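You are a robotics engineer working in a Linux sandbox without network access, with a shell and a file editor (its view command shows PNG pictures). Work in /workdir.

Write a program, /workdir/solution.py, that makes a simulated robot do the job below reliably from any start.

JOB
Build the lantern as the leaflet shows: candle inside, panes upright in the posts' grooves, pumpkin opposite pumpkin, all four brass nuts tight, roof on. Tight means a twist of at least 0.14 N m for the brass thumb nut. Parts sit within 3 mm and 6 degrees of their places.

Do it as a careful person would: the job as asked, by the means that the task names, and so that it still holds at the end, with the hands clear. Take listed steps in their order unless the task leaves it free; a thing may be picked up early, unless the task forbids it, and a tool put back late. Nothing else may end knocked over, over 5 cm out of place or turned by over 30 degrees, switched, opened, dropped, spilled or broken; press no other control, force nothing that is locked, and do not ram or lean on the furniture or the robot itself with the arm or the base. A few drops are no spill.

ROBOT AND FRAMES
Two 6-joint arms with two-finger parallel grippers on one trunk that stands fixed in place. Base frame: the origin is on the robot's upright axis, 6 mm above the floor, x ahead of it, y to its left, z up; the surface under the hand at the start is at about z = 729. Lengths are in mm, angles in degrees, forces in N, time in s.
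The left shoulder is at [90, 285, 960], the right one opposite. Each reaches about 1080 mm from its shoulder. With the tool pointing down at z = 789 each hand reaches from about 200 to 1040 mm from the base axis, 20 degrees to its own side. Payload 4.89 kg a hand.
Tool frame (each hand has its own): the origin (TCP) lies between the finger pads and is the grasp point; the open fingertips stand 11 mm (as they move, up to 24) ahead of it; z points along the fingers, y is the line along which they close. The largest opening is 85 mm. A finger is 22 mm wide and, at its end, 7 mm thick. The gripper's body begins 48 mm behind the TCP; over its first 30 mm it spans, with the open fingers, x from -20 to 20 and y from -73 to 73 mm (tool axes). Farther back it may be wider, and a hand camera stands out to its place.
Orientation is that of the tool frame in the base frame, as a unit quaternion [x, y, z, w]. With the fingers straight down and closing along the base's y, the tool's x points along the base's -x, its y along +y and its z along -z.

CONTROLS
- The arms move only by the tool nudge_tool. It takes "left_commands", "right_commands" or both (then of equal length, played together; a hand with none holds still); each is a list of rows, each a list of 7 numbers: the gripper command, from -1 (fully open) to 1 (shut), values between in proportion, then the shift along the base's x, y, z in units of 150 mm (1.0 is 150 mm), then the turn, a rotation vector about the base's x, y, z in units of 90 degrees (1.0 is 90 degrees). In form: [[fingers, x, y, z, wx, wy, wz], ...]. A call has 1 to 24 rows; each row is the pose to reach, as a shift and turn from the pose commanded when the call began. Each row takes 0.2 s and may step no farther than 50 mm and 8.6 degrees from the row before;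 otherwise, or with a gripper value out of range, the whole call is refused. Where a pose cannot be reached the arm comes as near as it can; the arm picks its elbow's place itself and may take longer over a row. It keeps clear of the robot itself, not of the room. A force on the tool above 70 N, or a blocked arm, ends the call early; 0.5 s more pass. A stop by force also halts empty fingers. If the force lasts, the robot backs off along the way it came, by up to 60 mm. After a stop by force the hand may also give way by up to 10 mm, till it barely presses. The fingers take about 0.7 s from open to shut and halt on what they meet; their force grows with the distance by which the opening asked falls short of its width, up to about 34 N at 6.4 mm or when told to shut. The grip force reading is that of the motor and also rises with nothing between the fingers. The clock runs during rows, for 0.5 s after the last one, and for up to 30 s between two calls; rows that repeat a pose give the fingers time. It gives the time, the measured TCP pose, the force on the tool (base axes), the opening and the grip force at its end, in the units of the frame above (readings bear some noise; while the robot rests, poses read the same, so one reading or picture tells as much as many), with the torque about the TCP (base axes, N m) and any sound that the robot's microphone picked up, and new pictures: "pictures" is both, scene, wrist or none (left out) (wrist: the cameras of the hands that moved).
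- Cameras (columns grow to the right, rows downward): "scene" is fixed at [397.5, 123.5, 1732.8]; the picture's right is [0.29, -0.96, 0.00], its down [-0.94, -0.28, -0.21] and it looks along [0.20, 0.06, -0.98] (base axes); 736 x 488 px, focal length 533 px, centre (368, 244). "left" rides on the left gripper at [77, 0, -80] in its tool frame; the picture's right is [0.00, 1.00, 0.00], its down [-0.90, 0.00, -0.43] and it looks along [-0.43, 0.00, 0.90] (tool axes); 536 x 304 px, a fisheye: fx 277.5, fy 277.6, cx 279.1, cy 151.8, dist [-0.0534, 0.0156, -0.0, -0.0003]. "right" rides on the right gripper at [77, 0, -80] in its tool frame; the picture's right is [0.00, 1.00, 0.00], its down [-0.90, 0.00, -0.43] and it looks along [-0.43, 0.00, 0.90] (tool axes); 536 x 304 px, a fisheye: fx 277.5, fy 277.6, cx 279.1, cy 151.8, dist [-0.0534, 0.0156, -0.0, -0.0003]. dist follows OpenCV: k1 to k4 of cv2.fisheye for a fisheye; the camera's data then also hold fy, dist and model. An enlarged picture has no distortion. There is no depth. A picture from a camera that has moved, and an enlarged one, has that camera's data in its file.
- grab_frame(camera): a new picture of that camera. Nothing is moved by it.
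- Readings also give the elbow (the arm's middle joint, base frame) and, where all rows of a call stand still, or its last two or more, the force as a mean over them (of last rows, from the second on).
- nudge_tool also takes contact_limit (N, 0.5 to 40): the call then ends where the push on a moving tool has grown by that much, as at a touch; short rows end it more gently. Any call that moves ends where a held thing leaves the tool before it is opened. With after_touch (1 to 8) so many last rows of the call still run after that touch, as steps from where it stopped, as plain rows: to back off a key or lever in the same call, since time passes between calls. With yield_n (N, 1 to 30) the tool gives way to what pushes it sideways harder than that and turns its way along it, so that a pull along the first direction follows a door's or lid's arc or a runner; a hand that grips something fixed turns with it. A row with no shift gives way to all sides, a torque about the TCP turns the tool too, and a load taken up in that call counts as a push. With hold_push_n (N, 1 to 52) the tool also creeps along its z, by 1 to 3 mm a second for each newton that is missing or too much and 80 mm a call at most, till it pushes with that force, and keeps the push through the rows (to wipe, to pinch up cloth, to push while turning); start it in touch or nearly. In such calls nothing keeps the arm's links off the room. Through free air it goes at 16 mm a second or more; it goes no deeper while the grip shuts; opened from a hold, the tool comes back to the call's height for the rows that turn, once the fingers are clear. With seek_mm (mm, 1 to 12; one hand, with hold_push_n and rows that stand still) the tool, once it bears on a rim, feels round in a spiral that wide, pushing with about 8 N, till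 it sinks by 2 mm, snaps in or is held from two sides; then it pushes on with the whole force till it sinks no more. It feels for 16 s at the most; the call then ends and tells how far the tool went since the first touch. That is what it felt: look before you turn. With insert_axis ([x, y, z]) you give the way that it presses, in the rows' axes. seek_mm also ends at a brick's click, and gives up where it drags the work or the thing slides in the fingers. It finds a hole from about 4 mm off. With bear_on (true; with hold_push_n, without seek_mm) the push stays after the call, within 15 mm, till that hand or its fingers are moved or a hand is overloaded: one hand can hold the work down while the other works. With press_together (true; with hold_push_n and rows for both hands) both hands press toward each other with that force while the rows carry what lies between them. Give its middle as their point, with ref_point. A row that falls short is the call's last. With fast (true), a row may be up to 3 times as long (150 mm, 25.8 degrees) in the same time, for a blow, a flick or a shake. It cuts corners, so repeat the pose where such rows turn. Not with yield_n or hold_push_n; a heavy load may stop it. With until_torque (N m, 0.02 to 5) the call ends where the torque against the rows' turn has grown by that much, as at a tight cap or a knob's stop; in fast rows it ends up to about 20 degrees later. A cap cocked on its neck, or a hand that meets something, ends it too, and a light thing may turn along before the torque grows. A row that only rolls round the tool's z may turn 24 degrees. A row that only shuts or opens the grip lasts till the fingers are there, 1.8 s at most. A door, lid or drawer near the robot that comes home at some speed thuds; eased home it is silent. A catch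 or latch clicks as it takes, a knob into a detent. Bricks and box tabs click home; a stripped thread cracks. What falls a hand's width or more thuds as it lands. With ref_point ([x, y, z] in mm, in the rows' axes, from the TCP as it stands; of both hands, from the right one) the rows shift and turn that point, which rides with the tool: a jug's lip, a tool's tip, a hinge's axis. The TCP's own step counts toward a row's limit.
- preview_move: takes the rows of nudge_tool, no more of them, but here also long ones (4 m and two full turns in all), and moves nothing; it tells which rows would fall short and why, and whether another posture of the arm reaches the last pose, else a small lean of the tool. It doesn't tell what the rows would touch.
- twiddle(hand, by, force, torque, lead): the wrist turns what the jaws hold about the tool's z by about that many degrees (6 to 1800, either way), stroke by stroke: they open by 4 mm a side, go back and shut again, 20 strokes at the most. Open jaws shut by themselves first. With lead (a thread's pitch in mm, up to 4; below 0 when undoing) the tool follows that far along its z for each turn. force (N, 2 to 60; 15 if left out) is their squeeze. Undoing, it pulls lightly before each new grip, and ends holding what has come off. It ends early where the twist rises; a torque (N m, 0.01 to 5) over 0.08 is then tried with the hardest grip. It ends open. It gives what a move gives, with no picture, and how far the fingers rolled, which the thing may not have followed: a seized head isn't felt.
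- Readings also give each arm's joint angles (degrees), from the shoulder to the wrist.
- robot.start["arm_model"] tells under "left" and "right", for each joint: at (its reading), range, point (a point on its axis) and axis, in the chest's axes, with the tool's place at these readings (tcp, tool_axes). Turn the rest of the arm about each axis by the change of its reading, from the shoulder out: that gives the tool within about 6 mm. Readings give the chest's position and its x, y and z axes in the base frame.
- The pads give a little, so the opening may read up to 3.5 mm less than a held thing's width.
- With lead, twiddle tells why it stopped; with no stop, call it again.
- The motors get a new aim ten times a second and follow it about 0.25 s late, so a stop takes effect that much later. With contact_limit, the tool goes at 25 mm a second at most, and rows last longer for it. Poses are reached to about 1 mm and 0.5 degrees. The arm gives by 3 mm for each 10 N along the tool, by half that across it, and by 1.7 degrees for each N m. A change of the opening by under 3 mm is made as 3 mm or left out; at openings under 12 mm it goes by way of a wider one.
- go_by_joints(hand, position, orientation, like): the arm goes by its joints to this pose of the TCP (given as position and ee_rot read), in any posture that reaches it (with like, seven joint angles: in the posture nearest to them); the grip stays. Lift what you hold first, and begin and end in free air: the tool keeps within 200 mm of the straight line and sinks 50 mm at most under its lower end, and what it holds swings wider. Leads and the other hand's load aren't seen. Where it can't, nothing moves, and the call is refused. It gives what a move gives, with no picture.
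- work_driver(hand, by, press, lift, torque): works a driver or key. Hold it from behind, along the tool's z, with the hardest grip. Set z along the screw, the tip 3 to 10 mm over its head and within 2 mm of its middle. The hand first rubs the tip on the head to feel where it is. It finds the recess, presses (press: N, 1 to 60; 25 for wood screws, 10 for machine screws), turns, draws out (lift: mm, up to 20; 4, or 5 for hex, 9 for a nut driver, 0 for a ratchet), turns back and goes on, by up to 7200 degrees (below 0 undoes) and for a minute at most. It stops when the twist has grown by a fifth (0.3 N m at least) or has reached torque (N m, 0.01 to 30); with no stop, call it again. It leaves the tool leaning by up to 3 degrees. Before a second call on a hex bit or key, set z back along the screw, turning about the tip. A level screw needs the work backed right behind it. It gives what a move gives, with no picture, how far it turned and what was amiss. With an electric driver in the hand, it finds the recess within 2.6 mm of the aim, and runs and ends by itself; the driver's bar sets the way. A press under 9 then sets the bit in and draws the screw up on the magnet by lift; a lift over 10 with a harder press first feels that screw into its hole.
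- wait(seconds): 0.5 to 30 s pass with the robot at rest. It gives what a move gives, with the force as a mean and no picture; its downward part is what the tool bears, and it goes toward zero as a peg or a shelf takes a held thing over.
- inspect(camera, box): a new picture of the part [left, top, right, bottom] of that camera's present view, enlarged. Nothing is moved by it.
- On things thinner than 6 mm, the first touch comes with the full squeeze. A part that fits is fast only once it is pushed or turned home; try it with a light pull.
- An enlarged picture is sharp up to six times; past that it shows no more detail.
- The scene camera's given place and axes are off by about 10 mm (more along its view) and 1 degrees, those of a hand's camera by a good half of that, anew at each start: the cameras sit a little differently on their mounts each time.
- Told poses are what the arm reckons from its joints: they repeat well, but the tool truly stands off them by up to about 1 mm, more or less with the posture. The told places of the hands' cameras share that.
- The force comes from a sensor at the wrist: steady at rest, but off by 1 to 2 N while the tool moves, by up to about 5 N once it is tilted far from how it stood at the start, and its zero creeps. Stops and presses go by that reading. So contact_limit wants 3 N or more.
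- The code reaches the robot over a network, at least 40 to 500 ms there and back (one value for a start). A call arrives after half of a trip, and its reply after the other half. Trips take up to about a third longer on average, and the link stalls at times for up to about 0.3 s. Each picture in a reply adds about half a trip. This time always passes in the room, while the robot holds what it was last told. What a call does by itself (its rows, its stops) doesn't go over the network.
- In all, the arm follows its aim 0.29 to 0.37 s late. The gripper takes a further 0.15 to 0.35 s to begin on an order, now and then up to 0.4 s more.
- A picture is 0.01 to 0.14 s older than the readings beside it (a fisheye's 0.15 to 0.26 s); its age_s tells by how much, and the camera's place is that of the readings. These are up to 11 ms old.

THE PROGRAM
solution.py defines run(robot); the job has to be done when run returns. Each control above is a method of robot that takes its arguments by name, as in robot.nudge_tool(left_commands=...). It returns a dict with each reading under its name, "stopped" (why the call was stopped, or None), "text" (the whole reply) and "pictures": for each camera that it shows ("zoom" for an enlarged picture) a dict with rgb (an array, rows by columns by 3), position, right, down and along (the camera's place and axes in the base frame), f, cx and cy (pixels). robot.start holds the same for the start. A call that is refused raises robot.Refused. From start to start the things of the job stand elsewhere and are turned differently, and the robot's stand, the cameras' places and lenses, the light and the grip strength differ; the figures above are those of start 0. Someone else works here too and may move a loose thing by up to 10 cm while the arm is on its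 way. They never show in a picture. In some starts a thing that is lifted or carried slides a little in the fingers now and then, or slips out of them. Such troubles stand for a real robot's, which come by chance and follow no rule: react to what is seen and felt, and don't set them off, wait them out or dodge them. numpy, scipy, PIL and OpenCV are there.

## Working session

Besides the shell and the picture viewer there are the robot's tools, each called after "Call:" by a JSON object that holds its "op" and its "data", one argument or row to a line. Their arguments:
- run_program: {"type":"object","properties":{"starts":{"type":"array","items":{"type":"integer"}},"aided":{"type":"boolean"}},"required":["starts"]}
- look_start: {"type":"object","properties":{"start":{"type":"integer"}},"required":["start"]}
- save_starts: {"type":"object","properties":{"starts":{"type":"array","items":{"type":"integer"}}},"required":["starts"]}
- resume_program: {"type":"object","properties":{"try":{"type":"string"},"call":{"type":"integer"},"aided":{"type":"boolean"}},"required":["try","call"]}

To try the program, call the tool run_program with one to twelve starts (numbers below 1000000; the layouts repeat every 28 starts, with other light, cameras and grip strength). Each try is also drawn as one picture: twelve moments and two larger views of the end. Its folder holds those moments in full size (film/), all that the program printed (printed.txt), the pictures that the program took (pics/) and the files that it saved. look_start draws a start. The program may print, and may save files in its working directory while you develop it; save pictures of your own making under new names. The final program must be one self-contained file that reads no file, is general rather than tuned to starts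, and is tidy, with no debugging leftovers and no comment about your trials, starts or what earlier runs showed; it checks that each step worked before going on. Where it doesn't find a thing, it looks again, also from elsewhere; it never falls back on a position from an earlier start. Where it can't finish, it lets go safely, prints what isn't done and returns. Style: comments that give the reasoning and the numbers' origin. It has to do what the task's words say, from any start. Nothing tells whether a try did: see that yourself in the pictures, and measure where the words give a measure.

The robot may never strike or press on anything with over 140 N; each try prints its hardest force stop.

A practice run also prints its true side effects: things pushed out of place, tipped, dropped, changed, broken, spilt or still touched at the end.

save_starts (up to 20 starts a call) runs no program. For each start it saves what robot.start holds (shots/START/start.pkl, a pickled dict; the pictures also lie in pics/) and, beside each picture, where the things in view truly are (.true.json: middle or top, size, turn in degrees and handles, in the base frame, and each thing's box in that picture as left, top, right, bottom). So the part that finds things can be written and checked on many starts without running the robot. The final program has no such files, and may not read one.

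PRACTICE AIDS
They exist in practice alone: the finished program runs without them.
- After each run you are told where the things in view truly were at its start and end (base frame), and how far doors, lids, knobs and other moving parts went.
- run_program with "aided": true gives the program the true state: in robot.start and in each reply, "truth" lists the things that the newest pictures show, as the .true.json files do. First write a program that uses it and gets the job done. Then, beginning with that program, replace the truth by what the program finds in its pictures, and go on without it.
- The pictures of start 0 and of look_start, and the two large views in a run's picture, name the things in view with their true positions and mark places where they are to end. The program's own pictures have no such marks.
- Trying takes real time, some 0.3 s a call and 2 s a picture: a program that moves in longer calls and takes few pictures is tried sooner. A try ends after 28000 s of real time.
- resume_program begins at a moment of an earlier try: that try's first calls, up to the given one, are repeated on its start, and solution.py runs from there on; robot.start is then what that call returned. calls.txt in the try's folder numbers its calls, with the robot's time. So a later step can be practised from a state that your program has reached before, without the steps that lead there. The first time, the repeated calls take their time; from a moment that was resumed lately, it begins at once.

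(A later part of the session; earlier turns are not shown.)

```bash
cd /workdir && ls && wc -l src/* && cat src/00_head.py src/10_geometry.py
```

```text
__pycache__
dev
pics
runs
shots
solution.py
src
start0
tmp
   24 src/00_head.py
  411 src/10_geometry.py
  176 src/20_view.py
  262 src/25_fit.py
  216 src/30_arm.py
  142 src/35_kit.py
  743 src/40_job.py
 1974 total
"""Builds the harvest lantern in the leaflet's order: candle, posts, pumpkin panes,
leaf panes, frame, nuts, roof.

Parts are found by colour in a sweep of wide pictures and then measured by fitting
their edges to enlarged ones. The fits have about 0.7 mm of play a side, so the
hand's camera is first calibrated on the lantern's base, and both the lantern and
the part in the fingers are measured anew before each part goes in. Lengths are in
mm, angles in degrees; poses are 4 x 4 matrices in the base frame.
"""
import contextlib
import functools
import itertools

import cv2
import numpy as np
from scipy import ndimage, optimize
from scipy.spatial import ConvexHull
from scipy.spatial.transform import Rotation


class Setback(Exception):
    """A step did not work; its text tells what was seen or felt."""


# ---------------------------------------------------------------- poses

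inv = np.linalg.inv
norm = np.linalg.norm
UP = np.array([0.0, 0.0, 1.0])


def twist(motion):
    """The pose for a shift (first three numbers) and a rotation vector (last three)."""
    result = np.eye(4)
    result[:3, :3] = Rotation.from_rotvec(motion[3:], degrees=True).as_matrix()
    result[:3, 3] = motion[:3]
    return result


def untwist(place):
    return np.r_[place[:3, 3], Rotation.from_matrix(place[:3, :3]).as_rotvec(degrees=True)]


def pose(x=0.0, y=0.0, z=0.0, yaw=0.0):
    return twist([x, y, z, 0, 0, yaw])


def turn(x=0.0, y=0.0, z=0.0):
    return twist([0, 0, 0, x, y, z])


def raised(place, height):
    return pose(z=height) @ place


def apply(place, points):
    return np.asarray(points) @ place[:3, :3].T + place[:3, 3]


def yaw_of(place):
    return np.degrees(np.arctan2(place[1, 0], place[0, 0]))


def tilt_of(place):
    return np.degrees(np.arccos(np.clip(place[2, 2], -1, 1)))


def tilted_like(model, place):
    """That place, with exactly the tilt of the model."""
    return pose(*place[:3, 3], yaw_of(place @ inv(model))) @ pose(*-model[:3, 3]) @ model


def wrap(angle, period=360.0):
    return (angle + period / 2) % period - period / 2


def best(options):
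    """Of (score, ...) tuples, the one with the highest score."""
    return max(options, key=lambda option: option[0])


QUARTERS = [turn(z=90 * k) for k in range(4)]


# ---------------------------------------------------------------- shapes

def rectangle(width, depth=None, middle=(0, 0)):
    half = np.array([width, width if depth is None else depth]) / 2
    return half * [[1, 1], [-1, 1], [-1, -1], [1, -1]] + middle


def polygon(radius, corners, middle=(0, 0)):
    angles = np.arange(corners) * 2 * np.pi / corners
    return radius * np.c_[np.cos(angles), np.sin(angles)] + middle


def at_height(outline, z):
    return np.c_[outline, np.full(len(outline), float(z))]


class Solid:
    """A convex body; it hides edges from a camera and stands in the hand's way."""

    def __init__(self, corners):
        hull = ConvexHull(corners)
        self.corners = hull.points[hull.vertices]
        self.triangles = hull.points[hull.simplices]
        self.planes = np.unique(hull.equations.round(5), axis=0)

    def heights(self, points):
        """For each face, how far the points lie outside it."""
        return (np.inner(self.planes[:, :3], points).T + self.planes[:, 3]).T

    def distance(self, points):
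        return self.heights(points).max(axis=0)

    def hides(self, points, eye):
        # The body is shrunk by 0.1 mm, so that it does not hide its own near edges.
        start, end = self.heights(points) + 0.1, self.heights([eye]) + 0.1
        crossing = start / np.where(start == end, 1e-9, start - end)
        enters = np.where(start > 0, np.where(end > 0, 2.0, crossing), 0.0).max(axis=0)
        leaves = np.where((start <= 0) & (end > 0), crossing, 1.0).min(axis=0)
        return enters < leaves

    def skin(self, spacing):
        """Points all over the surface, about that far apart."""
        points = []
        for triangle in self.triangles:
            n = int(norm(triangle - np.roll(triangle, 1, axis=0), axis=1).max() / spacing) + 1
            shares = [(i, j, n - i - j) for i in range(n + 1) for j in range(n + 1 - i)]
            points.append(np.array(shares) @ triangle / n)
        points = np.vstack(points)
        _, keep = np.unique((points / spacing).round(), axis=0, return_index=True)
        return np.vstack([self.corners, points[keep]])


class Shape:
    """A part's bodies and visible edges. Its origin is the middle of its foot.

    period is the least turn about its upright axis that leaves it looking the same
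    (0 for a round part), spacing the distance between the points of an edge, and
    fewest their least number.
    """

    def __init__(self, name, colour=None, period=360, spacing=4.0, fewest=1):
        self.name, self.colour, self.period, self.spacing, self.fewest = name, colour, period, spacing, fewest
        self.solids, self.cylinders = [], []
        self.points, self.tangents = np.zeros((0, 3)), np.zeros((0, 3))

    def add_edge(self, points, tangents):
        self.points = np.vstack([self.points, points])
        self.tangents = np.vstack([self.tangents, tangents])

    def line(self, start, end):
        length = norm(end - start)
        count = max(self.fewest, round(length / self.spacing))
        shares = 0.08 + 0.84 * (np.arange(count)[:, None] + 0.5) / count  # corners blur
        self.add_edge(start + shares * (end - start), np.tile((end - start) / length, (count, 1)))

    def loop(self, outline, z):
        corners = at_height(outline, z)
        for start, end in zip(corners, np.roll(corners, -1, axis=0)):
            self.line(start, end)

    def circle(self, radius, z, middle=(0, 0)):
        spokes = polygon(1.0, max(12, round(2 * np.pi * radius / self.spacing)))
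        self.add_edge(at_height(radius * spokes + middle, z), at_height(spokes[:, ::-1] * [-1, 1], 0))

    def body(self, *levels):
        self.solids.append(Solid(np.vstack([at_height(*level) for level in levels])))

    def faceted(self, *levels, solid=True):
        """A body with flat faces between outlines, each given as (outline, height)."""
        for level in levels:
            self.loop(*level)
        for lower, upper in zip(levels, levels[1:]):
            for start, end in zip(at_height(*lower), at_height(*upper)):
                self.line(start, end)
        if solid:
            self.body(*levels)

    def cylinder(self, radius, foot, top, middle=(0, 0)):
        self.cylinders.append((np.array(middle, float), radius, foot, top))
        self.body((polygon(radius, 16, middle), foot), (polygon(radius, 16, middle), top))

    def include(self, shape, seat):
        """Adds another shape that stands upright on that seat."""
        if shape is not NUT:  # a nut's edges lie wherever its thread has left them
            self.add_edge(apply(seat, shape.points[::2]), shape.tangents[::2] @ seat[:3, :3].T)
        self.solids += [Solid(apply(seat, solid.corners)) for solid in shape.solids]
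        self.cylinders += [(apply(seat, [*middle, 0])[:2], radius, foot + seat[2, 3], top + seat[2, 3])
                           for middle, radius, foot, top in shape.cylinders]

    def edges(self, eye):
        """Edge points and their directions; a cylinder's outline depends on the eye."""
        points, tangents = [self.points], [self.tangents]
        for middle, radius, foot, top in self.cylinders:
            toward = eye[:2] - middle
            if norm(toward) < 1.5 * radius:
                continue
            heights = np.linspace(foot, top, max(4, round((top - foot) / self.spacing)) + 2)[1:-1]
            for side in (-1, 1):
                angle = np.arctan2(toward[1], toward[0]) + side * np.arccos(radius / norm(toward))
                limb = middle + radius * np.array([np.cos(angle), np.sin(angle)])
                points.append(np.c_[np.tile(limb, (len(heights), 1)), heights])
                tangents.append(np.tile(UP, (len(heights), 1)))
        return np.vstack(points), np.vstack(tangents)

    def corners(self):
        return np.vstack([solid.corners for solid in self.solids])

    def skin(self):
        return np.vstack([solid.skin(5.0) for solid in self.solids])

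    def foot(self):
        """The same bodies, with only their lowest edges."""
        shape, lowest = Shape(self.name), self.points[:, 2] == 0
        shape.solids = self.solids
        shape.add_edge(self.points[lowest], self.tangents[lowest])
        return shape

    def middle(self):
        return UP * self.corners[:, 2].max() / 2


# The kit's sizes, triangulated from enlarged pictures of its parts.
RODS = rectangle(80.0)
DECK = 18.0          # top of the base's board
RING_TOP = 24.0      # rim of the candle's ring
SHANK_TOP, ROD_TOP = 110.0, 124.0  # between them lies the thread
SOCKET_FLOOR = 14.8  # the posts stand in square sockets, 21.6 wide
POST_HEIGHT = 89.7
PANE_WIDTH, PANE_THICKNESS, PANE_HEIGHT = 68.5, 4.0, 86.0
FRAME_WIDTH, FRAME_WINDOW, FRAME_HEIGHT = 110.0, 51.0, 10.0
POST_TOP = SOCKET_FLOOR + POST_HEIGHT
FRAME_TOP = POST_TOP + FRAME_HEIGHT
SPIGOT = 6.0         # the roof's plug, which goes into the frame's window
RACK_FLOOR, RACK_TOP = 6.0, 21.5


def base_shape():
    shape = Shape("base", "walnut", 90, 5.0)
    shape.faceted((rectangle(115.8), 2.0), (rectangle(115.8), DECK - 0.3))
    for rod in RODS:
        shape.loop(rectangle(21.7, middle=rod), DECK)
        shape.cylinder(2.35, DECK, ROD_TOP, rod)
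    shape.circle(19.7, RING_TOP)
    shape.circle(23.0, RING_TOP)
    return shape


def candle_shape():
    shape = Shape("candle", "cream", 0, 2.5)
    shape.cylinder(19.0, 0.0, 43.0)
    shape.circle(19.0, 0.0)
    shape.circle(17.6, 45.0)
    shape.cylinder(3.9, 49.5, 52.0)  # the flame's belly
    shape.body((polygon(2.0, 8), 45.0), (polygon(3.8, 8), 51.0), (polygon(0.5, 8), 61.0))
    shape.middle = 22.5 * UP  # of the wax
    return shape


def post_shape():
    """The grooves, 5.4 wide and 5 deep, open toward its x and y."""
    shape = Shape("post", "pine", 360, 1.6)
    outline = np.array([[10, -10], [10, -2.7], [5, -2.7], [5, 2.7], [10, 2.7], [10, 10],
                        [2.7, 10], [2.7, 5], [-2.7, 5], [-2.7, 10], [-10, 10], [-10, -10]])
    for z in (0.0, POST_HEIGHT):
        shape.loop(outline, z)
        shape.circle(3.2, z)
    shape.spacing = 8.0
    for foot, top in zip(at_height(outline, 0.0), at_height(outline, POST_HEIGHT)):
        shape.line(foot, top)
    shape.body((outline, 0.0), (outline, POST_HEIGHT))
    return shape


def pane_shape(name, colour):
    # The hand's camera sees it edge-on, where only the short edges tell its place.
    shape = Shape(name, colour, 180, 7.0, fewest=10)
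    outline = rectangle(PANE_WIDTH, PANE_THICKNESS)
    shape.faceted((outline, 0.0), (outline, PANE_HEIGHT))
    return shape


def rack_shape():
    shape = Shape("rack", "pine", 180, 5.0)
    shape.faceted((rectangle(90, 170), 0.0), (rectangle(90, 170), RACK_TOP))
    return shape


def frame_shape():
    shape = Shape("frame", "walnut", 90, 4.0)
    for width in (FRAME_WIDTH, FRAME_WINDOW):
        shape.faceted((rectangle(width), 0.0), (rectangle(width), FRAME_HEIGHT), solid=False)
    bar = rectangle(FRAME_WIDTH, (FRAME_WIDTH - FRAME_WINDOW) / 2, (0, (FRAME_WIDTH + FRAME_WINDOW) / 4))
    for outline in (bar, -bar, bar[:, ::-1], -bar[:, ::-1]):
        shape.body((outline, 0.0), (outline, FRAME_HEIGHT))
    for rod in RODS:
        shape.circle(3.2, FRAME_HEIGHT, rod)
    return shape


def nut_shape():
    """Eight-sided, 18.5 across the flats, which face its x and y."""
    shape = Shape("nut", "brass", 45, 1.5)
    octagon = polygon(1.0, 16)[1::2]
    shape.faceted(*[(radius * octagon, z) for radius, z in ((7.5, 0), (10, 4), (10, 14), (6, 19))])
    shape.circle(2.6, 0.0)
    return shape


def roof_shape():
    shape = Shape("roof", "black", 90, 3.0)
    shape.faceted((rectangle(49.7), 0.0), (rectangle(49.7), SPIGOT))
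    shape.faceted((rectangle(60), SPIGOT), (rectangle(60), 9.0), (rectangle(18), 22.0))
    shape.cylinder(8.5, 29.0, 38.0)
    shape.circle(6.0, 41.0)
    shape.body((polygon(5.0, 8), 22.0), (polygon(5.9, 8), 41.0))
    return shape


def tip_shape():
    """What a rod shows over the frame."""
    shape = Shape("rod's tip", spacing=0.8)
    shape.cylinder(2.5, 0.0, 10.0)
    shape.circle(2.5, 0.0)
    shape.circle(2.5, 10.0)
    return shape


def leaflet_shape():
    """Level sections through the pictures in its two lower rows; it leans back along its x."""
    shape = Shape("leaflet")
    for x, z, size, columns in ((25, 37, 64, (-100, 100)), (73, 101, 46, (-150, -50, 50, 150))):
        for outline in (rectangle(size, middle=(x, y)) for y in columns):
            shape.body((outline, z - 5), (outline, z + 5))
    return shape


def corner_shape():
    """The leaflet's A3 board, with 6 mm to spare, and the walls behind it and at its left."""
    shape = Shape("corner")
    shape.body((rectangle(196, 432, (90, 0)), 0.0), (rectangle(12, 432, (182, 0)), 248.0))
    for wall in (rectangle(400, 3000, (370, 0)), rectangle(3000, 400, (0, 740))):
        shape.body((wall, -500.0), (wall, 1500.0))
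    return shape


BASE, CANDLE, POST, RACK = base_shape(), candle_shape(), post_shape(), rack_shape()
PUMPKIN, LEAF = pane_shape("pumpkin pane", "orange"), pane_shape("leaf pane", "green")
FRAME, NUT, ROOF = frame_shape(), nut_shape(), roof_shape()
TIP, LEAFLET, CORNER = tip_shape(), leaflet_shape(), corner_shape()
PANES = (PUMPKIN, LEAF)


def fingertip(opening):
    """How far the tips stand ahead of the TCP: 11 open, 24 shut, on links of 57 mm."""
    return np.sqrt(57.15 ** 2 - (opening / 2 - 5.5) ** 2) - 32.5


@functools.lru_cache(maxsize=None)
def gripper_shape(opening):
    """The hand in its tool frame, as measured in pictures from the other hand."""
    shape = Shape("hand")
    tip, inner = fingertip(opening), opening / 2

    def slab(half_width, profile):
        shape.solids.append(Solid([(x, y, z) for x in (-half_width, half_width) for y, z in profile]))

    for side in (-1, 1):
        slab(11, rectangle(7.5, 37.5, (side * (inner + 3.75), tip - 18.75)))  # pad
        slab(8, rectangle(6, 32, (side * (inner + 10.5), tip - 22)))          # its back
        linkage = [(inner, tip - 37), (inner + 14, tip - 34), (inner + 31, tip - 43),
                   (max(inner + 31, 64), -70), (62, -90), (6, -72)]
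        slab(18, np.array(linkage) * [side, 1])
    shape.body((rectangle(40, 50), -48), (rectangle(40, 80), -75), (rectangle(40, 80), -92))
    shape.body((polygon(40, 12), -90), (polygon(40, 12), -200))
    shape.body((rectangle(46, 44, (82, 0)), -72), (rectangle(72, 44, (69, 0)), -115))   # camera, with a margin
    shape.body((rectangle(26, 40, (-42, 0)), -76), (rectangle(26, 40, (-42, 0)), -115))  # its plug
    return shape


class Thing:
    """A shape at a place."""

    def __init__(self, shape, place):
        self.shape, self.place = shape, place

    @property
    def middle(self):
        return apply(self.place, self.shape.middle)

    @property
    def corners(self):
        return apply(self.place, self.shape.corners)

    @property
    def skin(self):
        return apply(self.place, self.shape.skin)

    @property
    def radius(self):
        """Seen from above."""
        return norm((self.corners - self.middle)[:, :2], axis=1).max()

    @property
    def upright(self):
        return tilt_of(self.place) < 3

    def distance(self, points):
        local = apply(inv(self.place), points)
        return np.min([solid.distance(local) for solid in self.shape.solids], axis=0)

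    def overlaps(self, other):
        return norm((self.middle - other.middle)[:2]) < 15 or self.distance(other.skin).min() < -6

    def covers(self, other):
        """Whether the other thing is over this one's board."""
        return self.distance([*other.middle[:2], self.place[2, 3] + 10]) < 4

    def hides(self, points, eye):
        to_local = inv(self.place)
        points, eye = apply(to_local, points), apply(to_local, eye)
        hidden = np.zeros(len(points), bool)
        for solid in self.shape.solids:
            if solid.distance(eye) > 15:  # nearer than that is only the camera's own housing
                hidden |= solid.hides(points, eye)
        return hidden
```

```bash
cd /workdir && sed -n 1,420p src/40_job.py
```

```text
# ---------------------------------------------------------------- the job

# Heights over the table.
SWEEP = 285.0   # the TCP for wide pictures; the leaflet leans back out of its way
LOOK = 220.0    # the TCP for a first close picture
CRUISE = 180.0  # the TCP of an empty hand: its tips clear the finished lantern
CARRY = 155.0   # the foot of a part that is carried over things: 20 over the nuts
LOW = 45.0      # that of one that is carried between them: 20 over the rack, and a little more
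# Places on the table are reckoned from the middle of the leaflet's foot.
SWEEP_ROWS = (-380.0, -220.0, -60.0)  # each picture shows some 300 mm of the table's depth
SWEEP_WIDTH = 540.0
NEXT_TABLE = -410.0  # about there, within 80 mm, begins someone else's kit

MAX_LEAN = 56.0  # any more, and the wrist comes down to the table


class Hunch:
    """Odds on how far beside its measured place an opening truly is, as the tries tell them."""

    PLAY = 0.55
    OFFSETS = np.moveaxis(np.mgrid[-30:31, -30:31], 0, -1) / 10

    def __init__(self, middle, doubt):
        self.odds = (1 + (norm(self.OFFSETS - middle, axis=2) / doubt) ** 2 / 3) ** -3

    def caught_at(self, offset):
        self.odds *= 1 - 0.9 * np.exp(-(norm(self.OFFSETS - offset, axis=2) / self.PLAY) ** 4)

    def dragged_at(self, offset, drag):
        """Where a part pulls the lantern along, its play has run out: the opening lies back from there."""
        self.odds *= 1.1 - np.tanh(4 * (self.OFFSETS - offset) @ drag)

    def best_try(self):
        chances = ndimage.gaussian_filter(self.odds, 4.0)  # the play and the arm's scatter together
        return self.OFFSETS.reshape(-1, 2)[chances.argmax()]


class Job:
    def __init__(self, robot):
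        self.robot = robot
        self.table = 735.0   # the stated height, till the camera has measured it
        # Till the leaflet is seen, the arms go no farther left than they started, nor to full stretch.
        self.corner = Thing(CORNER, pose(800, robot.start["left_position"][1] - SWEEP_WIDTH / 2, self.table))
        self.left, self.right = Hand(robot, "left", self.corner), Hand(robot, "right", self.corner)
        self.hand = self.right
        self.lantern = Thing(BASE, pose())  # the base with all that is built on it
        self.built = [(BASE, pose())]       # each shape with its seat
        self.chart = None    # the last sweep
        self.loose = []      # what it suggests is on the table, likeliest first
        self.rack = None     # of the panes
        self.foreign = np.zeros((0, 3))  # points on the nearest things of that other kit
        self.tried = []      # the hand's places for grasps that came to nothing
        self.open_seats = {shape: list(seats) for shape, seats in STEPS.items()}
        self.setbacks = 0    # since the last part went in
        self.faults = []

    # -- getting about

    def over(self, place, height):
        return raised(place, self.table + height - place[2, 3])

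    def aloft(self, thing):
        """The thing's place, raised to the height at which it is carried."""
        return raised(thing.place, self.table + CARRY - thing.corners[:, 2].min())

    def from_leaflet(self, points):
        return apply(inv(self.corner.place), points)

    def travel(self, place, rest=1):
        """Up, across and down; parts may lie beside the leaflet, so the way leads round its front."""
        hand = self.hand
        ends = [self.over(end, max(CRUISE, end[2, 3] - self.table)) for end in (hand.aim, place)]
        detour = [pose(*-self.corner.place[:2, 0] * max(0, self.from_leaflet(end[:3, 3])[0] + 20)) @ end for end in ends]
        hand.go(ends[0], *detour, ends[1], place, step=30 if hand.load else ROW_MM, rest=rest)

    def park(self):
        """Out to the hand's own side, where the other arm can pass."""
        aside = 30 if self.hand is self.left else -180
        self.travel(self.over(tool_pose(self.hand.shoulder + [300, aside, 0], 0), SWEEP + 80), rest=0)

    def use(self, hand):
        if hand is not self.hand:
            self.park()
            self.hand = hand

    def hand_for(self, point):
        """The hand that reaches straight down there, else the nearer one, which will have to lean."""
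        for hand in (self.left, self.right):
            if hand.reaches(self.over(tool_pose(point, 0), LOOK)):
                return hand
        return min((self.left, self.right), key=lambda hand: norm(point - hand.shoulder))

    def parts(self):
        return [Thing(shape, self.lantern.place @ seat) for shape, seat in self.built]

    def around(self, thing, radius=250):
        """What may hide it or be in the way; a false hint in its very place does neither."""
        return [other for other in self.loose + self.parts()
                if other is not thing and norm(other.middle - thing.middle) < radius
                and other.distance(thing.middle) > 0 and thing.distance(other.middle) > 0]

    # -- finding things

    def sweep(self, attempt=0):
        """Wide pictures from a grid over the table; later attempts shift it."""
        hand, views = self.hand, []
        shift = np.array([(0, 0, SWEEP), (-80, 0, SWEEP), (-40, -120, SWEEP)][attempt % 3])
        columns = np.linspace(SWEEP_WIDTH / 2, -SWEEP_WIDTH / 2, 4 + attempt % 2)
        for x in SWEEP_ROWS:
            for y in columns:
                self.travel(hand.nearest_station(tool_pose(apply(self.corner.place, shift + (x, y, 0)), 0)), rest=2)
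                views.append(hand.wide_view())
            columns = columns[::-1]
        self.chart = TableMap(views, self.table)

    def find_leaflet(self):
        score, place = best([(0.0, None), *self.chart.candidates(LEAFLET, pose(), [("print", 37), ("print", 101)],
                                                                 np.arange(-25, 26))])
        self.note("leaflet", score, untwist(place))
        if score > 0.45:  # one column off, it would match by about 0.35
            self.corner.place = place
        return score > 0.45

    def credit(self, thing):
        """How far a hint may be trusted, from 0 to 1. The leaflet pictures all parts, and the
        rack looks like lying posts between its panes."""
        alike = [self.lantern] * (thing.shape is not BASE) + [self.rack] * (thing.shape is POST)
        if self.corner.distance(thing.corners).min() < -14 or any(other and other.covers(thing) for other in alike):
            return 0.0
        astray = max(0, NEXT_TABLE - self.from_leaflet(thing.middle)[1])
        return (1.0 if thing.upright else 0.8) / (1 + astray / 60)

    def hints(self, shape):
        """Places where the last sweep shows the shape's colours, likeliest first."""
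        found = [(score * self.credit(Thing(shape, place)), Thing(shape, place))
                 for rest, sections in RESTS[shape] if sections
                 for score, place in self.chart.candidates(shape, rest, sections, np.arange(0, 180, 7.5))]
        hints = []
        for score, thing in sorted(found, key=lambda entry: -entry[0]):
            if score > 0.1 and not any(thing.overlaps(other) for other in hints):
                hints.append(thing)
        return hints

    def strays(self, shape):
        """Hints for a part that has fallen onto the lantern or the rack."""
        known = self.parts() + [thing for thing in self.loose if thing.upright]
        found = [self.chart.surplus(shape.colour, site, known) for site in (self.lantern, self.rack) if site]
        self.note("  strays", *[x for share, point in found for x in (share, point)])
        return [Thing(shape, pose(*point - shape.middle)) for share, point in found if share > 0.3]

    def take_stock(self):
        self.loose = self.hints(RACK)[:1]
        self.rack = next(iter(self.loose), None)
        for shape, seats in self.open_seats.items():
            self.loose += self.hints(shape)[:len(seats) - (self.hand.load is shape)]
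        points = self.chart.filled()
        own = [norm((points - thing.middle)[:, :2], axis=1) < thing.radius + 15 for thing in (*self.loose, self.lantern)]
        self.foreign = points[~np.any(own, axis=0) & (abs(self.from_leaflet(points)[:, 1] - NEXT_TABLE + 50) < 120)]

    def survey(self, attempt=0):
        self.use(self.left)
        self.sweep(attempt)
        self.take_stock()

    def look_at(self, thing, offset=(-40, 0, 0)):
        station = self.over(tool_pose(thing.middle + offset, 0), SWEEP if self.hand.load else LOOK)
        self.travel(self.hand.nearest_station(station))

    def find_lantern(self):
        """Of its four quarter turns, which look alike, the one nearest to its last is taken."""
        shape, yaw = self.lantern.shape, yaw_of(self.lantern.place)
        doubt = ON_TABLE if self.hand.calibrated else (8, 8, 15, 1, 1, 5)
        for attempt in range(3):
            self.sweep(attempt)
            self.find_leaflet()
            for hint in self.hints(BASE)[:4]:
                thing = Thing(shape, pose(*hint.place[:3, 3], yaw))
                self.look_at(thing)
                view = self.hand.close_view(thing.corners, 30)
                heights = (0,) if self.hand.calibrated else (-14, 0, 14)
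                quality, place = best(recognise(view, Thing(shape, raised(thing.place, height)), 28,
                                                all_turns(shape), doubt, view.held) for height in heights)
                self.note("lantern?", quality, untwist(place))
                if quality > (0.55 if shape is BASE else 0.45):
                    self.lantern.place = tilted_like(pose(), place)
                    return
        raise Setback("the lantern's base is not to be seen")

    def calibrate(self, thing):
        """Finds how the camera sits on the hand, from pictures of one thing taken from all round.

        Turning the hand tells the camera's sideways place, leaning it the camera's height, and
        changing the distance and stepping aside tell its direction.
        """
        hand, views, places = self.hand, [], []
        stations = [(280, 0, 0, 0), (250, -70, 0, 0), (300, -130, 0, 0), (330, -60, 25, 0), (300, 0, 0, 120),
                    (420, 0, 0, 0), (300, 0, -15, 0), (330, 0, 30, 0), (300, 0, 0, -120), (330, 60, 25, 0),
                    (300, 130, 0, 0), (250, 70, 0, 0), (220, 0, 0, 0)]
        for distance, yaw, lean, aside in stations:
            tool = turn(z=yaw) @ turn(y=-lean) @ FINGERS_DOWN
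            tool[:3, 3] = thing.place[:3, 3] + BASE.middle - apply(tool @ hand.mount, [-aside, 0, distance])
            if not hand.reaches(tool, spare=15):
                continue
            hand.go(tool, rest=2)
            view = hand.close_view(thing.corners, 20)
            quality, place = recognise(view, thing, 20, [0], (8, 8, 15, 1, 1, 0.5))
            if quality > 0.5:
                views.append(view)
                places.append(place)
                thing.place = tilted_like(thing.place, place)
        if len(views) < 6:
            raise Setback(f"the {thing.shape.name} was lost from sight while the camera was calibrated")
        hand.mount_error, thing.place = solve_mount(views, places, thing)
        hand.calibrated = True
        self.note("calibrated", len(views), untwist(hand.mount_error), untwist(thing.place))

    def prepare(self):
        self.use(self.left)
        self.find_lantern()
        self.calibrate(self.lantern)
        self.table = self.lantern.place[2, 3]
        self.sweep()
        self.find_leaflet()
        self.take_stock()

    def confirm(self, thing):
        """Looks closely whether a hint is that part, and measures where and how it rests."""
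        self.use(self.hand_for(thing.middle))
        hand, shape, blockers = self.hand, thing.shape, self.around(thing)
        span, doubt = (14, ON_TABLE) if hand.calibrated else (26, (8, 8, 15, 1, 1, 5))
        self.look_at(thing)
        views = [hand.close_view(thing.corners, span + 6)]
        quality, place = best(fit_rests(views[0], thing, self.table, span, doubt, blockers))
        share = colour_share(views, Thing(shape, place), blockers)
        self.note(shape.name + "?", quality, share, untwist(place), tilt_of(place))
        if not hand.calibrated:
            if quality < 0.5 or share < 0.35:
                return False
            thing.place = place
            self.calibrate(thing)
            return self.confirm(thing)
        # One picture won't do for a doubtful fit, nor tell the ends of a fallen nut apart.
        doubtful = quality < 0.72 or share < 0.35
        if doubtful or self.setbacks > 1 or (shape is NUT and tilt_of(place) > 3):
            if views[0].coloured(shape.colour).mean() < 0.015:  # a part fills 3 % of the picture at least
                return False
            for offset in ((-20, 110, 0), (80, 0, 0), (-20, -110, 0)):
                self.look_at(thing, offset)
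                views.append(hand.close_view(thing.corners, 28))
            quality, place = fit_anyhow(views, thing, self.table, blockers)
            self.note("  anyhow", quality, untwist(place), tilt_of(place))
            if quality < (0.6 if doubtful else 0.5):
                return False
        thing.place = place
        if shape in (POST, FRAME) and tilt_of(place) > 100:  # these are the same either way up
            thing.place = place @ pose(*2 * shape.middle, 90) @ turn(x=180)
        if shape is POST and thing.upright:
            thing.place = match_grooves(views[0], thing.place)
        if shape in PANES and not thing.upright:
            thing.place = match_motif(views, thing)
        return True

    def find(self, shape):
        def ease(thing):  # one close neighbour leaves a way to grip it, two may not
            gaps = sorted([norm(other.middle - thing.middle) for other in self.around(thing)] + [70, 70])
            failures = sum(thing.distance(apply(place, 15 * UP)) < 10 for place in self.tried)
            return min(70, gaps[1]) + 50 * thing.upright - 60 * failures

        known = sorted((thing for thing in self.loose if thing.shape is shape), key=ease, reverse=True)
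        guesses = known[:1]  # if that is gone, it may be in the way elsewhere, which calls for a new survey
        if self.setbacks:
            guesses = self.strays(shape) + known + self.hints(shape)[len(known):][:min(self.setbacks, 4)]
        for thing in guesses:
            confirmed = self.confirm(thing)
            self.loose = [thing] * confirmed + [other for other in self.loose if other is not thing]
            if confirmed:
                return thing
        raise Setback(f"the {shape.name} is not where it was looked for")

    def measure_lantern(self, *newcomers):
        """It stands loose on the table, and gives way to every part that goes in."""
        view = self.hand.close_view(self.lantern.corners)
        blockers, doubt = [*self.loose, *view.held, *newcomers], (4, 4, 0.02, 0.005, 0.005, 3)
        for span, turns in ((4, [0]), (20, np.arange(-21, 22, 1.5))):
            quality, place = recognise(view, self.lantern, span, turns, doubt, blockers)
            self.note("  lantern", quality, untwist(inv(self.lantern.place) @ place)[[0, 1, 5]])
            if quality > 0.42:
                self.lantern.place = place
                return view
        return None

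    # -- handling parts

    def awkwardness(self, place, grasp, obstacles):
        """What speaks against a pose of the hand: a camera that is turned away from the robot,
        a lean, and little room."""
        hand, body = self.hand, Thing(gripper_shape(round(grasp.width)), place).corners
        if (180 - tilt_of(place) > MAX_LEAN or body[:, 2].min() < self.table - 0.7
                or not all(hand.reaches(raised(place, lift), opening=grasp.opening)
                           for lift in (0, self.table + CRUISE + 60 - place[2, 3]))):
            return np.inf
        yaw, *lean = hand.coordinates(place)[3:]
        return ((yaw / 90) ** 2 + (norm(lean) / 45) ** 2
                + max(0, 12 - hand.clearance(place, grasp.opening, obstacles)) ** 2 / 8)

    def best_way(self, grasp, targets, obstacles):
        """The awkwardness and the number of the target to which that grasp brings a part best."""
        return min(((self.awkwardness(target @ grasp.place, grasp, obstacles), number)
                    for number, target in enumerate(targets)), default=(np.inf, 0))

    def obstacles(self, thing=None):
        """Points on all things but that one."""
        others = self.around(thing, np.inf) if thing else [*self.loose, self.lantern]
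        return np.vstack([self.foreign, *(other.skin for other in others)])

    def free_spots(self, thing):
        """A few bare places, roomy and near the thing, that both this hand and the left one reach."""
        radius, taken = thing.radius, self.obstacles(thing)[::5, :2]
        rated, spots = [], []
        for spot, room in self.chart.bare_spots():
            x, y, _ = self.from_leaflet([*spot, 0])
            if room > radius and SWEEP_ROWS[0] - 40 < x < -radius - 60 and abs(y) < -NEXT_TABLE - 80:
                room = min(room, norm(taken - spot, axis=1).min(), radius + 90)
                rated.append((room - 0.05 * norm(spot - thing.middle[:2]), *spot))
        for _, *spot in sorted(rated, reverse=True):
            above = self.over(tool_pose((*spot, 0), 0), LOOK)
            if (len(spots) < 4 and all(norm(np.subtract(spot, other)) > 80 for other in spots)
                    and self.left.reaches(above, spare=40) and self.hand.reaches(above, spare=20)):
                spots.append(spot)
        return spots

    def stopovers(self, thing, tilts, spin):
        """Where a part may be set down with one of these tilts. It is laid flat only so that
        the hand can come at it from its top end next time."""
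        beds = [pose(*spot, self.table, yaw) for spot in self.free_spots(thing) for yaw in range(0, 360, 30)]
        if 90 in tilts:
            obstacles, next_time = self.obstacles(thing), tool_pose((30, 0, 30), 0, (0, 45, 0))
            beds = [bed for bed in beds if self.awkwardness(bed @ next_time, GRASPS[CANDLE][0], obstacles) < 3]
        return [bed @ tipped(thing.shape, tilt, spin) for tilt in tilts for bed in beds]

    def plan(self, thing):
        """The least awkward grasp, and the part's stopover if it cannot go straight to a seat."""
        shape, obstacles = thing.shape, self.obstacles(thing)
        fallen = None if thing.upright else FALLEN.get(shape)
        grasps, picking = GRASPS[shape] + (fallen.grasps(thing) if fallen else []), {}
        for grasp in grasps:
            place = thing.place @ grasp.place
            failures = sum(abs(untwist(inv(earlier) @ place)).max() < 8 for earlier in self.tried)
            picking[grasp] = grasp.risk + 3 * failures + self.awkwardness(place, grasp, obstacles)

        def best_pair(grasps, targets):
            least, pair = np.inf, (None, None)
            for grasp in sorted(grasps, key=picking.get):
                if picking[grasp] < least - 0.5:
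                    placing, number = self.best_way(grasp, targets, obstacles)
                    if picking[grasp] + placing < least:
                        least, pair = picking[grasp] + placing, (grasp, targets[number])
            return least, pair

        seats = [self.lantern.place @ way for _, way in self.ways_in(shape) if self.hand is self.left]
        _, (grasp, _) = best_pair([grasp for grasp in grasps if grasp.straight], seats)
        least, choice = picking.get(grasp, np.inf), (grasp, None)
        # A stopover costs extra, where 8 stands for a gap of 4 mm and 18 for none.
        ways = [(4, fallen.stands), (14, [90]), (24, [180] * (shape is NUT))] if fallen else [(4, [0])]
        for extra, tilts in ways:
            if extra < least:
                cost, pair = best_pair(grasps, self.stopovers(thing, tilts, fallen.spin(thing) if fallen else 0))
                if extra + cost < least:
                    least, choice = extra + cost, pair
        self.note("  cost", least, *([self.hand.coordinates(place @ choice[0].place) for place in (thing.place, choice[1])] if choice[1] is not None else []))
        if np.isinf(least):
            raise Setback(f"the {shape.name} cannot be gripped where it is")
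        return choice

    def pick(self, thing, grasp):
        hand, shape = self.hand, thing.shape

        def short_by(distance):
            place = thing.place @ grasp.place
            return pose(*-distance * pad_axes(place)[:3, 1]) @ place

        def approach(place):
            if hand.feel(place):
                raise Setback(f"the hand touched something on its way to the {shape.name}")

        hand.opening = grasp.opening
        outlook = short_by(35 + max(-10, thing.corners[:, 2].max() - short_by(0)[2, 3]))
        self.travel(self.over(outlook, max(CRUISE, outlook[2, 3] - self.table)), rest=0)
        approach(outlook)
        # Someone may have moved it meanwhile; from here it is also measured best.
        view = hand.close_view(thing.corners)
        quality, place = recognise(view, thing, 2, [0], ON_TABLE, self.around(thing))
        if quality < 0.5:
            quality, place = recognise(view, thing, 5, [0], LEANING, self.around(thing))
        change = untwist(inv(thing.place) @ place)
        self.note("  again", quality, change)
        thing.place = place if shape.period else place @ turn(z=-change[5])
        if quality < 0.5 or (shape.period and norm(change[3:]) > 10):
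            raise Setback(f"the {shape.name} is not as it was seen")
        approach(short_by(3))
        hand.settle(short_by(0), np.zeros(3), tolerance=0.6)
        grip = inv(hand.tool) @ thing.place
        hand.set_fingers(0)
        self.note("  gripped", hand.width, untwist(grip @ grasp.place), hand.force)
        if abs(hand.width - grasp.width) > 2.5:
            raise Setback(f"the jaws read {hand.width} mm, which is not the {shape.name}")
        # The pads centre it and square it up between them.
        hand.grip = twist(untwist(grip @ grasp.place) * [1, 0, 1, 0, 1, 0]) @ inv(grasp.place)
        hand.load, hand.grasp, hand.source = shape, grasp, thing.place
        self.loose.remove(thing)
        hand.go(raised(hand.aim, max(25, self.table + LOW - thing.corners[:, 2].min())), step=10)

    def low_leg(self, start, spot, obstacles):
        """How far the hand gets toward that spot with its load, without rising."""
        hand, way = self.hand, 3 * [start]
        for place in hand.path(start, pose(*(spot - apply(start @ hand.grip, hand.load.middle))[:2]) @ start, step=20):
            load = Thing(hand.load, place @ hand.grip)
            if (not all(hand.reaches(raised(place, lift), 5, hand.width) for lift in (0, CARRY))
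                    or min(load.distance(obstacles).min(), self.corner.distance(load.corners).min(),
                           hand.clearance(place, hand.width, obstacles)) < 20):
```

```bash
cd /workdir && sed -n 421,900p src/40_job.py
```

```text
                break
            way.append(place)
        return way[-3]  # 40 mm short of what hinders it, to leave room for picking it up

    def bring_near(self, goal):
        """Carries a part low as far as there is room, so that it cannot fall far or onto others."""
        hand, obstacles, ways = self.hand, self.obstacles(), []
        grid = itertools.product(np.linspace(SWEEP_ROWS[0], SWEEP_ROWS[-1], 4), np.linspace(-SWEEP_WIDTH / 2, SWEEP_WIDTH / 2, 6), [0])
        for spot in (goal, *apply(self.corner.place, list(grid))):
            bend = self.low_leg(hand.aim, spot, obstacles)
            end = self.low_leg(bend, goal, obstacles)
            length = norm((bend - hand.aim)[:2, 3]) + norm((end - bend)[:2, 3])
            ways.append((-LOW * length - CARRY * norm((goal - apply(end @ hand.grip, hand.load.middle))[:2]), bend, end))
        self.note("  low", *[(place - hand.aim)[:2, 3] for place in best(ways)[1:]], (goal - hand.aim[:3, 3])[:2])
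        hand.go(*best(ways)[1:], step=20)

    def lift(self, step):
        hand = self.hand
        hand.go(self.aloft(Thing(hand.load, hand.aim @ hand.grip)) @ inv(hand.grip), step=step)

    def holds(self):
        return self.hand.load and self.hand.width > self.hand.grasp.width - 3

    def view_load(self):
        hand = self.hand
        if not self.holds():
            raise Setback(f"the {hand.load.name} has slipped out")
        return hand.close_view(apply(hand.tool @ hand.grip, hand.load.corners), 14)

    def measure_load(self):
        """Checks that the part is still held, and measures how.

        One picture tells depth only to about 2 mm, so the simplest account that fits is taken.
        """
        view = self.view_load()
        quality, place = fit_load(view, [(across, 0) for across in range(-2, 3)], AS_GRIPPED)
        quality, place = best([(quality + 0.05, place), fit_slide(view)])
        pads = pad_axes(view.tool)
        free, knocked = recognise(view, Thing(view.load, place), 10, np.arange(-15, 16, 1.5), KNOCKED, frame=pads)
        self.note("  load", untwist(inv(view.tool) @ place @ inv(view.grip)), quality, free, untwist(inv(place) @ knocked), self.hand.width)
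        if free > quality and (quality < 0.5 or norm(untwist(inv(place) @ knocked)[3:]) > 1.5):
            quality, place = free, knocked
        if quality < 0.45:
            raise Setback(f"the {view.load.name} has turned in the fingers")
        # The end near the camera rules these fits, but it is the foot that has to go in.
        quality, by_foot = fit([view], Thing(view.load.foot, place), FOOT_ASIDE, frame=pads)
        self.note("  foot", quality, view.tool[:3, :3].T @ (by_foot - place)[:3, 3])
        self.hand.grip = inv(view.tool) @ (by_foot if quality > 0.5 else place)

    def measure_slide(self):
        """A part that seems to stop short may only have slid down in the fingers."""
        view = self.view_load()
        (part,) = view.held
        quality, place = fit_slide(view, [self.lantern])
        slide = (part.place - place)[2, 3]
        self.note("  slide", quality, slide)
        if quality > 0.5 and abs(slide) > 0.9:  # any less is the scatter of a fit
            self.hand.grip = view.grip = inv(view.tool) @ raised(part.place, -slide)
        return view

    def follow_socket(self, view, target):
        """Where the socket under the held post is now: the post drags the base along by its rod."""
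        seat, (base, *others) = inv(self.lantern.place) @ target, self.parts()
        quality, place = recognise(view, base, 3, [0], (2, 2, 0.02, 0.005, 0.005, 0.5), view.held + others)
        self.note("  socket", quality, (place @ seat - target)[:2, 3])
        if quality > 0.5:
            self.lantern.place = place
        return self.lantern.place @ seat

    def carry(self, target):
        self.travel(self.aloft(Thing(self.hand.load, target)) @ inv(self.hand.grip))

    def lower(self, target, catches, doubt=0.5, tries=8):
        """Feels the held part straight down onto the target; tells whether it got there.

        Where it catches on an edge, it is lifted and tried a little to the side, since sliding it
        would drag the lantern along.
        """
        hand, offset = self.hand, np.zeros(2)

        def tool_at(height):
            return pose(*offset, height) @ target @ inv(hand.grip)

        def miss():
            return (hand.tool @ hand.grip - target)[:3, 3]

        hunch, lowest = Hunch(offset, doubt), max(catches)
        # Seats are felt within 1 mm of their height, so half way to the last edge is safe.
        start, seated = lowest + 4, np.clip(min(catches) / 2, 2, 8)
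        while tries:
            hand.settle(tool_at(start), hand.grip[:3, 3])
            heights = [start]
            while heights[-1] > -4:  # a stop takes 0.3 s, so it goes at 5 mm/s near every edge
                gap = min(heights[-1] - edge for edge in (*catches, 0) if heights[-1] - edge > -4)
                heights.append(heights[-1] - np.clip(gap - 4, 1, 25))
            hand.play([tool_at(height) for height in heights[1:]], contact_limit=TOUCH)
            if not self.holds():
                break
            view = self.measure_slide() if miss()[2] > seated else None
            height, drag = miss()[2], np.zeros(2)
            self.note("  lowered", offset, miss()[:2], height, untwist(inv(target) @ hand.tool @ hand.grip)[3:])
            if height <= seated:
                return height > -3.3  # else it has met nothing
            on_rim = hand.load is POST and height < 6 < max(catches)
            if on_rim:
                socket = self.follow_socket(view, target)
                target, drag = socket, (socket - target)[:2, 3]
            if height < lowest - 5:  # it has passed an edge, so this offset was about right
                hunch = Hunch((0, 0), 0.4) if on_rim else Hunch(miss()[:2], 0.6)
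                lowest, tries = height, max(tries, 10)
            hunch.caught_at(miss()[:2])
            hunch.dragged_at(miss()[:2], drag)
            offset, start, tries = hunch.best_try(), height + 2.5, tries - 1
            hand.go(raised(hand.aim, 4))
        return False

    def let_go(self):
        hand = self.hand
        hand.set_fingers(min(WIDE_OPEN, hand.width + 11) if hand.opening == 0 else hand.opening)
        hand.load = None
        hand.go(self.over(hand.aim, max(CRUISE + 20, hand.aim[2, 3] - self.table)), step=20)
        hand.opening = WIDE_OPEN

    def set_down(self, target):
        shape = self.hand.load
        self.carry(target)
        self.measure_load()
        self.lower(target, [RACK_TOP - RACK_FLOOR if shape in PANES else 5])
        self.loose.insert(0, Thing(shape, target))
        self.let_go()

    # -- building

    def opening_for(self, shape, seat, view):
        """Where a part has to go in: panes follow their two posts, nuts their rod, the roof the frame."""
        target, parts, shifts = self.lantern.place @ seat, self.parts(), []
        guide = POST if shape in PANES else FRAME if shape is ROOF else None
        guides = [part for part in parts if part.shape is guide and norm((part.middle - target[:3, 3])[:2]) < 50]
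        for part in [Thing(TIP, target)] if shape is NUT else guides:
            if shape is NUT:
                quality, place = fit([view], part, (1, 1, 0.02, 0.02, 0.02, 0.02), view.held)
            else:
                blockers = [other for other in parts if other is not part] + view.held
                quality, place = fit([view], part, (0.5, 0.5, 0.05, 0.4, 0.4, 1.5), blockers)
            shifts.append(apply(place - part.place, 2 * part.shape.middle)[:2].clip(-1.3, 1.3) * (quality > 0.5))
        self.note("  guides", *shifts)
        return pose(*np.mean(shifts, axis=0)) @ target if shifts else target

    def ways_in(self, shape):
        """Every open seat for that part, in each of the turns that it may have: (number, seat)."""
        return [(number, way) for number, seat in enumerate(self.open_seats[shape]) for way in equivalents(shape, seat)]

    def insert(self):
        """Brings the held part to a seat. Gives the seat's number and place."""
        hand, shape = self.hand, self.hand.load
        ways, stop = self.ways_in(shape), THREAD_START * (shape is NUT)
        for doubt, tries in ((0.5, 6), (0.7, 8), (1.0, 12)):
            # They are rated 10 mm higher up, since the fingertips come equally close to any seat.
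            cost, choice = self.best_way(hand.grasp, [self.lantern.place @ raised(way, 10) for _, way in ways], self.obstacles())
            if not np.isfinite(cost):
                break
            seat = ways[choice][1]
            self.carry(self.lantern.place @ seat)
            self.measure_load()
            view = self.measure_lantern()
            if not view:
                self.find_lantern()
                self.take_stock()
                continue
            target = raised(self.opening_for(shape, seat, view), stop)
            # A part that slips out on its way in may well have fallen into place.
            if self.lower(target, np.subtract(CATCHES[shape], stop), doubt, tries) or not self.holds():
                return ways[choice]
            self.lift(step=10)
        raise Setback(f"the {shape.name} does not go in")

    def screw_down(self):
        """Runs the held nut down its rod and tightens it. Gives the twist that it got.

        The lantern would turn along before the nut is tight, so the hand presses it onto the
        table meanwhile: the arm's give makes 3 N of each mm.
        """
        hand, grasp = self.hand, self.hand.grasp
        nut = (hand.tool @ hand.grip)[:3, 3]
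        # A first turn about the nut's own axis catches the thread, however it sits in the fingers.
        hand.load = None
        hand.go(*[pose(*nut, -angle) @ pose(*-nut) @ hand.aim for angle in (20, 40, 60)])
        gap, heading = THREAD_START - PITCH / 6, hand.heading(nut)
        lowest = self.table + FRAME_TOP + grasp.place[2, 3] + 1
        slack, twists, felt = [], [0.0, 0.0], []

        def tool_at(roll, press=0.0):
            return tool_pose((*nut[:2], lowest + max(gap, 0) - press), heading + roll)

        def rolled():
            return hand.coordinates(hand.aim)[3] - heading

        def roll_to(end, opening, press=0.0, step=ROLL_DEGREES, **options):
            hand.opening, start = opening, tool_at(rolled(), press)
            return hand.play([hand.aim, hand.aim, start, *hand.path(start, tool_at(end, press), step_degrees=step)], **options)

        def wind_back(limit):
            """Goes back by whole flats of the nut, as near to that roll as they allow."""
            roll_to(limit - (limit - rolled()) % NUT.period, grasp.opening)
            slack.append(hand.torque[2])

        for _ in range(12):  # 7 strokes would do
            wind_back(166)
            start = rolled()
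            # Noise alone reaches 0.05 N m. A stop comes 0.3 s late, so the last strokes are slow.
            stopped = roll_to(-150, 0, 1.5, ROLL_DEGREES if gap > 1 else ROW_DEGREES, until_torque=0.1)
            gap -= PITCH * (start - rolled()) / 360
            self.note("  stroke", gap, bool(stopped), hand.torque[2], hand.force, hand.width)
            if abs(hand.width - grasp.width) > 2.5:
                raise Setback("the nut has come off its rod")
            # The stop has undone it a little. It is tightened in steps of about 0.06 N m; if the
            # pads slide over the corners twice before that is done, a quick swing takes it farther.
            for swing in (0, 0, 68, 68) if stopped else ():
                wind_back(20)
                for step in (swing, 7, 7, 7, 7, 7, 7):
                    roll_to(rolled() - step, 0, 3.5)
                    twists = sorted([*twists, hand.torque[2] - np.mean(slack[-6:])])
                    felt.append(hand.torque[2] - np.mean(slack[-6:]))
                    if twists[-2] > 1.35 * TIGHT:  # the highest reading may be noise
                        self.note("  twist", np.array(felt), hand.force, hand.width)
                        return twists[-2]
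                self.note("  twist", np.array(felt), hand.force, hand.width); felt = []
                if twists[-1] < 0.7 * TIGHT:  # not on the frame yet
                    break
            if twists[-2] > 0.8 * TIGHT:
                break
        return twists[-2]

    def check(self, shape, seat):
        """Looks whether the part sits where it should."""
        for aside in (0, 80, -80):
            self.look_at(Thing(BASE, pose(y=aside) @ self.lantern.place))
            part = Thing(shape, self.lantern.place @ seat)
            if not self.measure_lantern(part):
                self.find_lantern()
            part.place = self.lantern.place @ seat
            view = self.hand.close_view(part.corners)
            turns = all_turns(shape) if shape is NUT else [0]
            quality, place = recognise(view, part, 1, turns, (0.7, 0.7, 0.3, 0.5, 0.5, 3), [self.lantern])
            share = colour_share([view], Thing(shape, place), [self.lantern])
            off = inv(part.place) @ place
            self.note("  sits", quality, share, untwist(off), self.hand.reading["clock"])
            if quality > max(0.45, 0.8 - share) and norm(apply(off, shape.middle) - shape.middle) < 3 and tilt_of(off) < 6:
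                return
        raise Setback(f"the {shape.name} is not on its seat")

    def add_part(self, shape):
        """Puts one such part on the lantern, or at least where it can be gripped for that."""
        thing = self.find(shape)
        grasp, stopover = self.plan(thing)
        self.tried.append(thing.place @ grasp.place)
        self.pick(thing, grasp)
        if grasp.straight and not self.setbacks:  # else things may lie where the sweep does not tell
            self.bring_near((self.lantern.place if stopover is None else stopover)[:3, 3])
        self.lift(step=25)
        if stopover is None:
            self.mount()
        else:
            self.set_down(stopover)
        self.tried.pop()

    def mount(self):
        shape = self.hand.load
        number, seat = self.insert()
        if shape is NUT and self.screw_down() < TIGHT:
            self.faults.append("a nut is not tight")
        self.let_go()
        self.check(shape, seat)
        del self.open_seats[shape][number]
        self.built.append((shape, seat))
        self.setbacks = 0
        self.lantern.shape = Shape("lantern", period=90)
        for part in self.built:
            self.lantern.shape.include(*part)

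    def empty_hand(self):
        """A part that is still held goes back where it came from, by feel alone if need be."""
        hand = self.hand
        with contextlib.suppress(Setback):
            if self.holds():
                self.set_down(hand.source)
        if self.holds():
            hand.feel(self.over(hand.aim, 20))
        self.let_go()

    def persist(self, task, done, attempts):
        """Works at a task till it is done. After a setback, anything may lie elsewhere."""
        troubled = False
        for _ in range(attempts):
            try:
                if troubled:
                    self.empty_hand()
                    if self.left.calibrated:
                        self.survey(self.setbacks - 1)
                troubled = False
                self.checkpoint()
                task()
            except Setback as setback:
                print(f"Setback: {setback}.")
                troubled = True
                self.setbacks += 1
            if done():
                return True
        return False

    def build(self):
        going = self.persist(self.prepare, lambda: self.loose, 3)
        for shape, seats in self.open_seats.items():
            going = going and self.persist(lambda: self.add_part(shape), lambda: not seats, 8 + 3 * len(seats))
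        for step in ([] if going else [self.empty_hand]) + [self.park]:
            with contextlib.suppress(Setback):
                step()
        self.faults += [f"{len(seats)} x {shape.name} not fitted" for shape, seats in self.open_seats.items() if seats]
        print("Not done: " + ", ".join(self.faults) + "." if self.faults else "The lantern is built.")


def run(robot):
    Job(robot).build()
```

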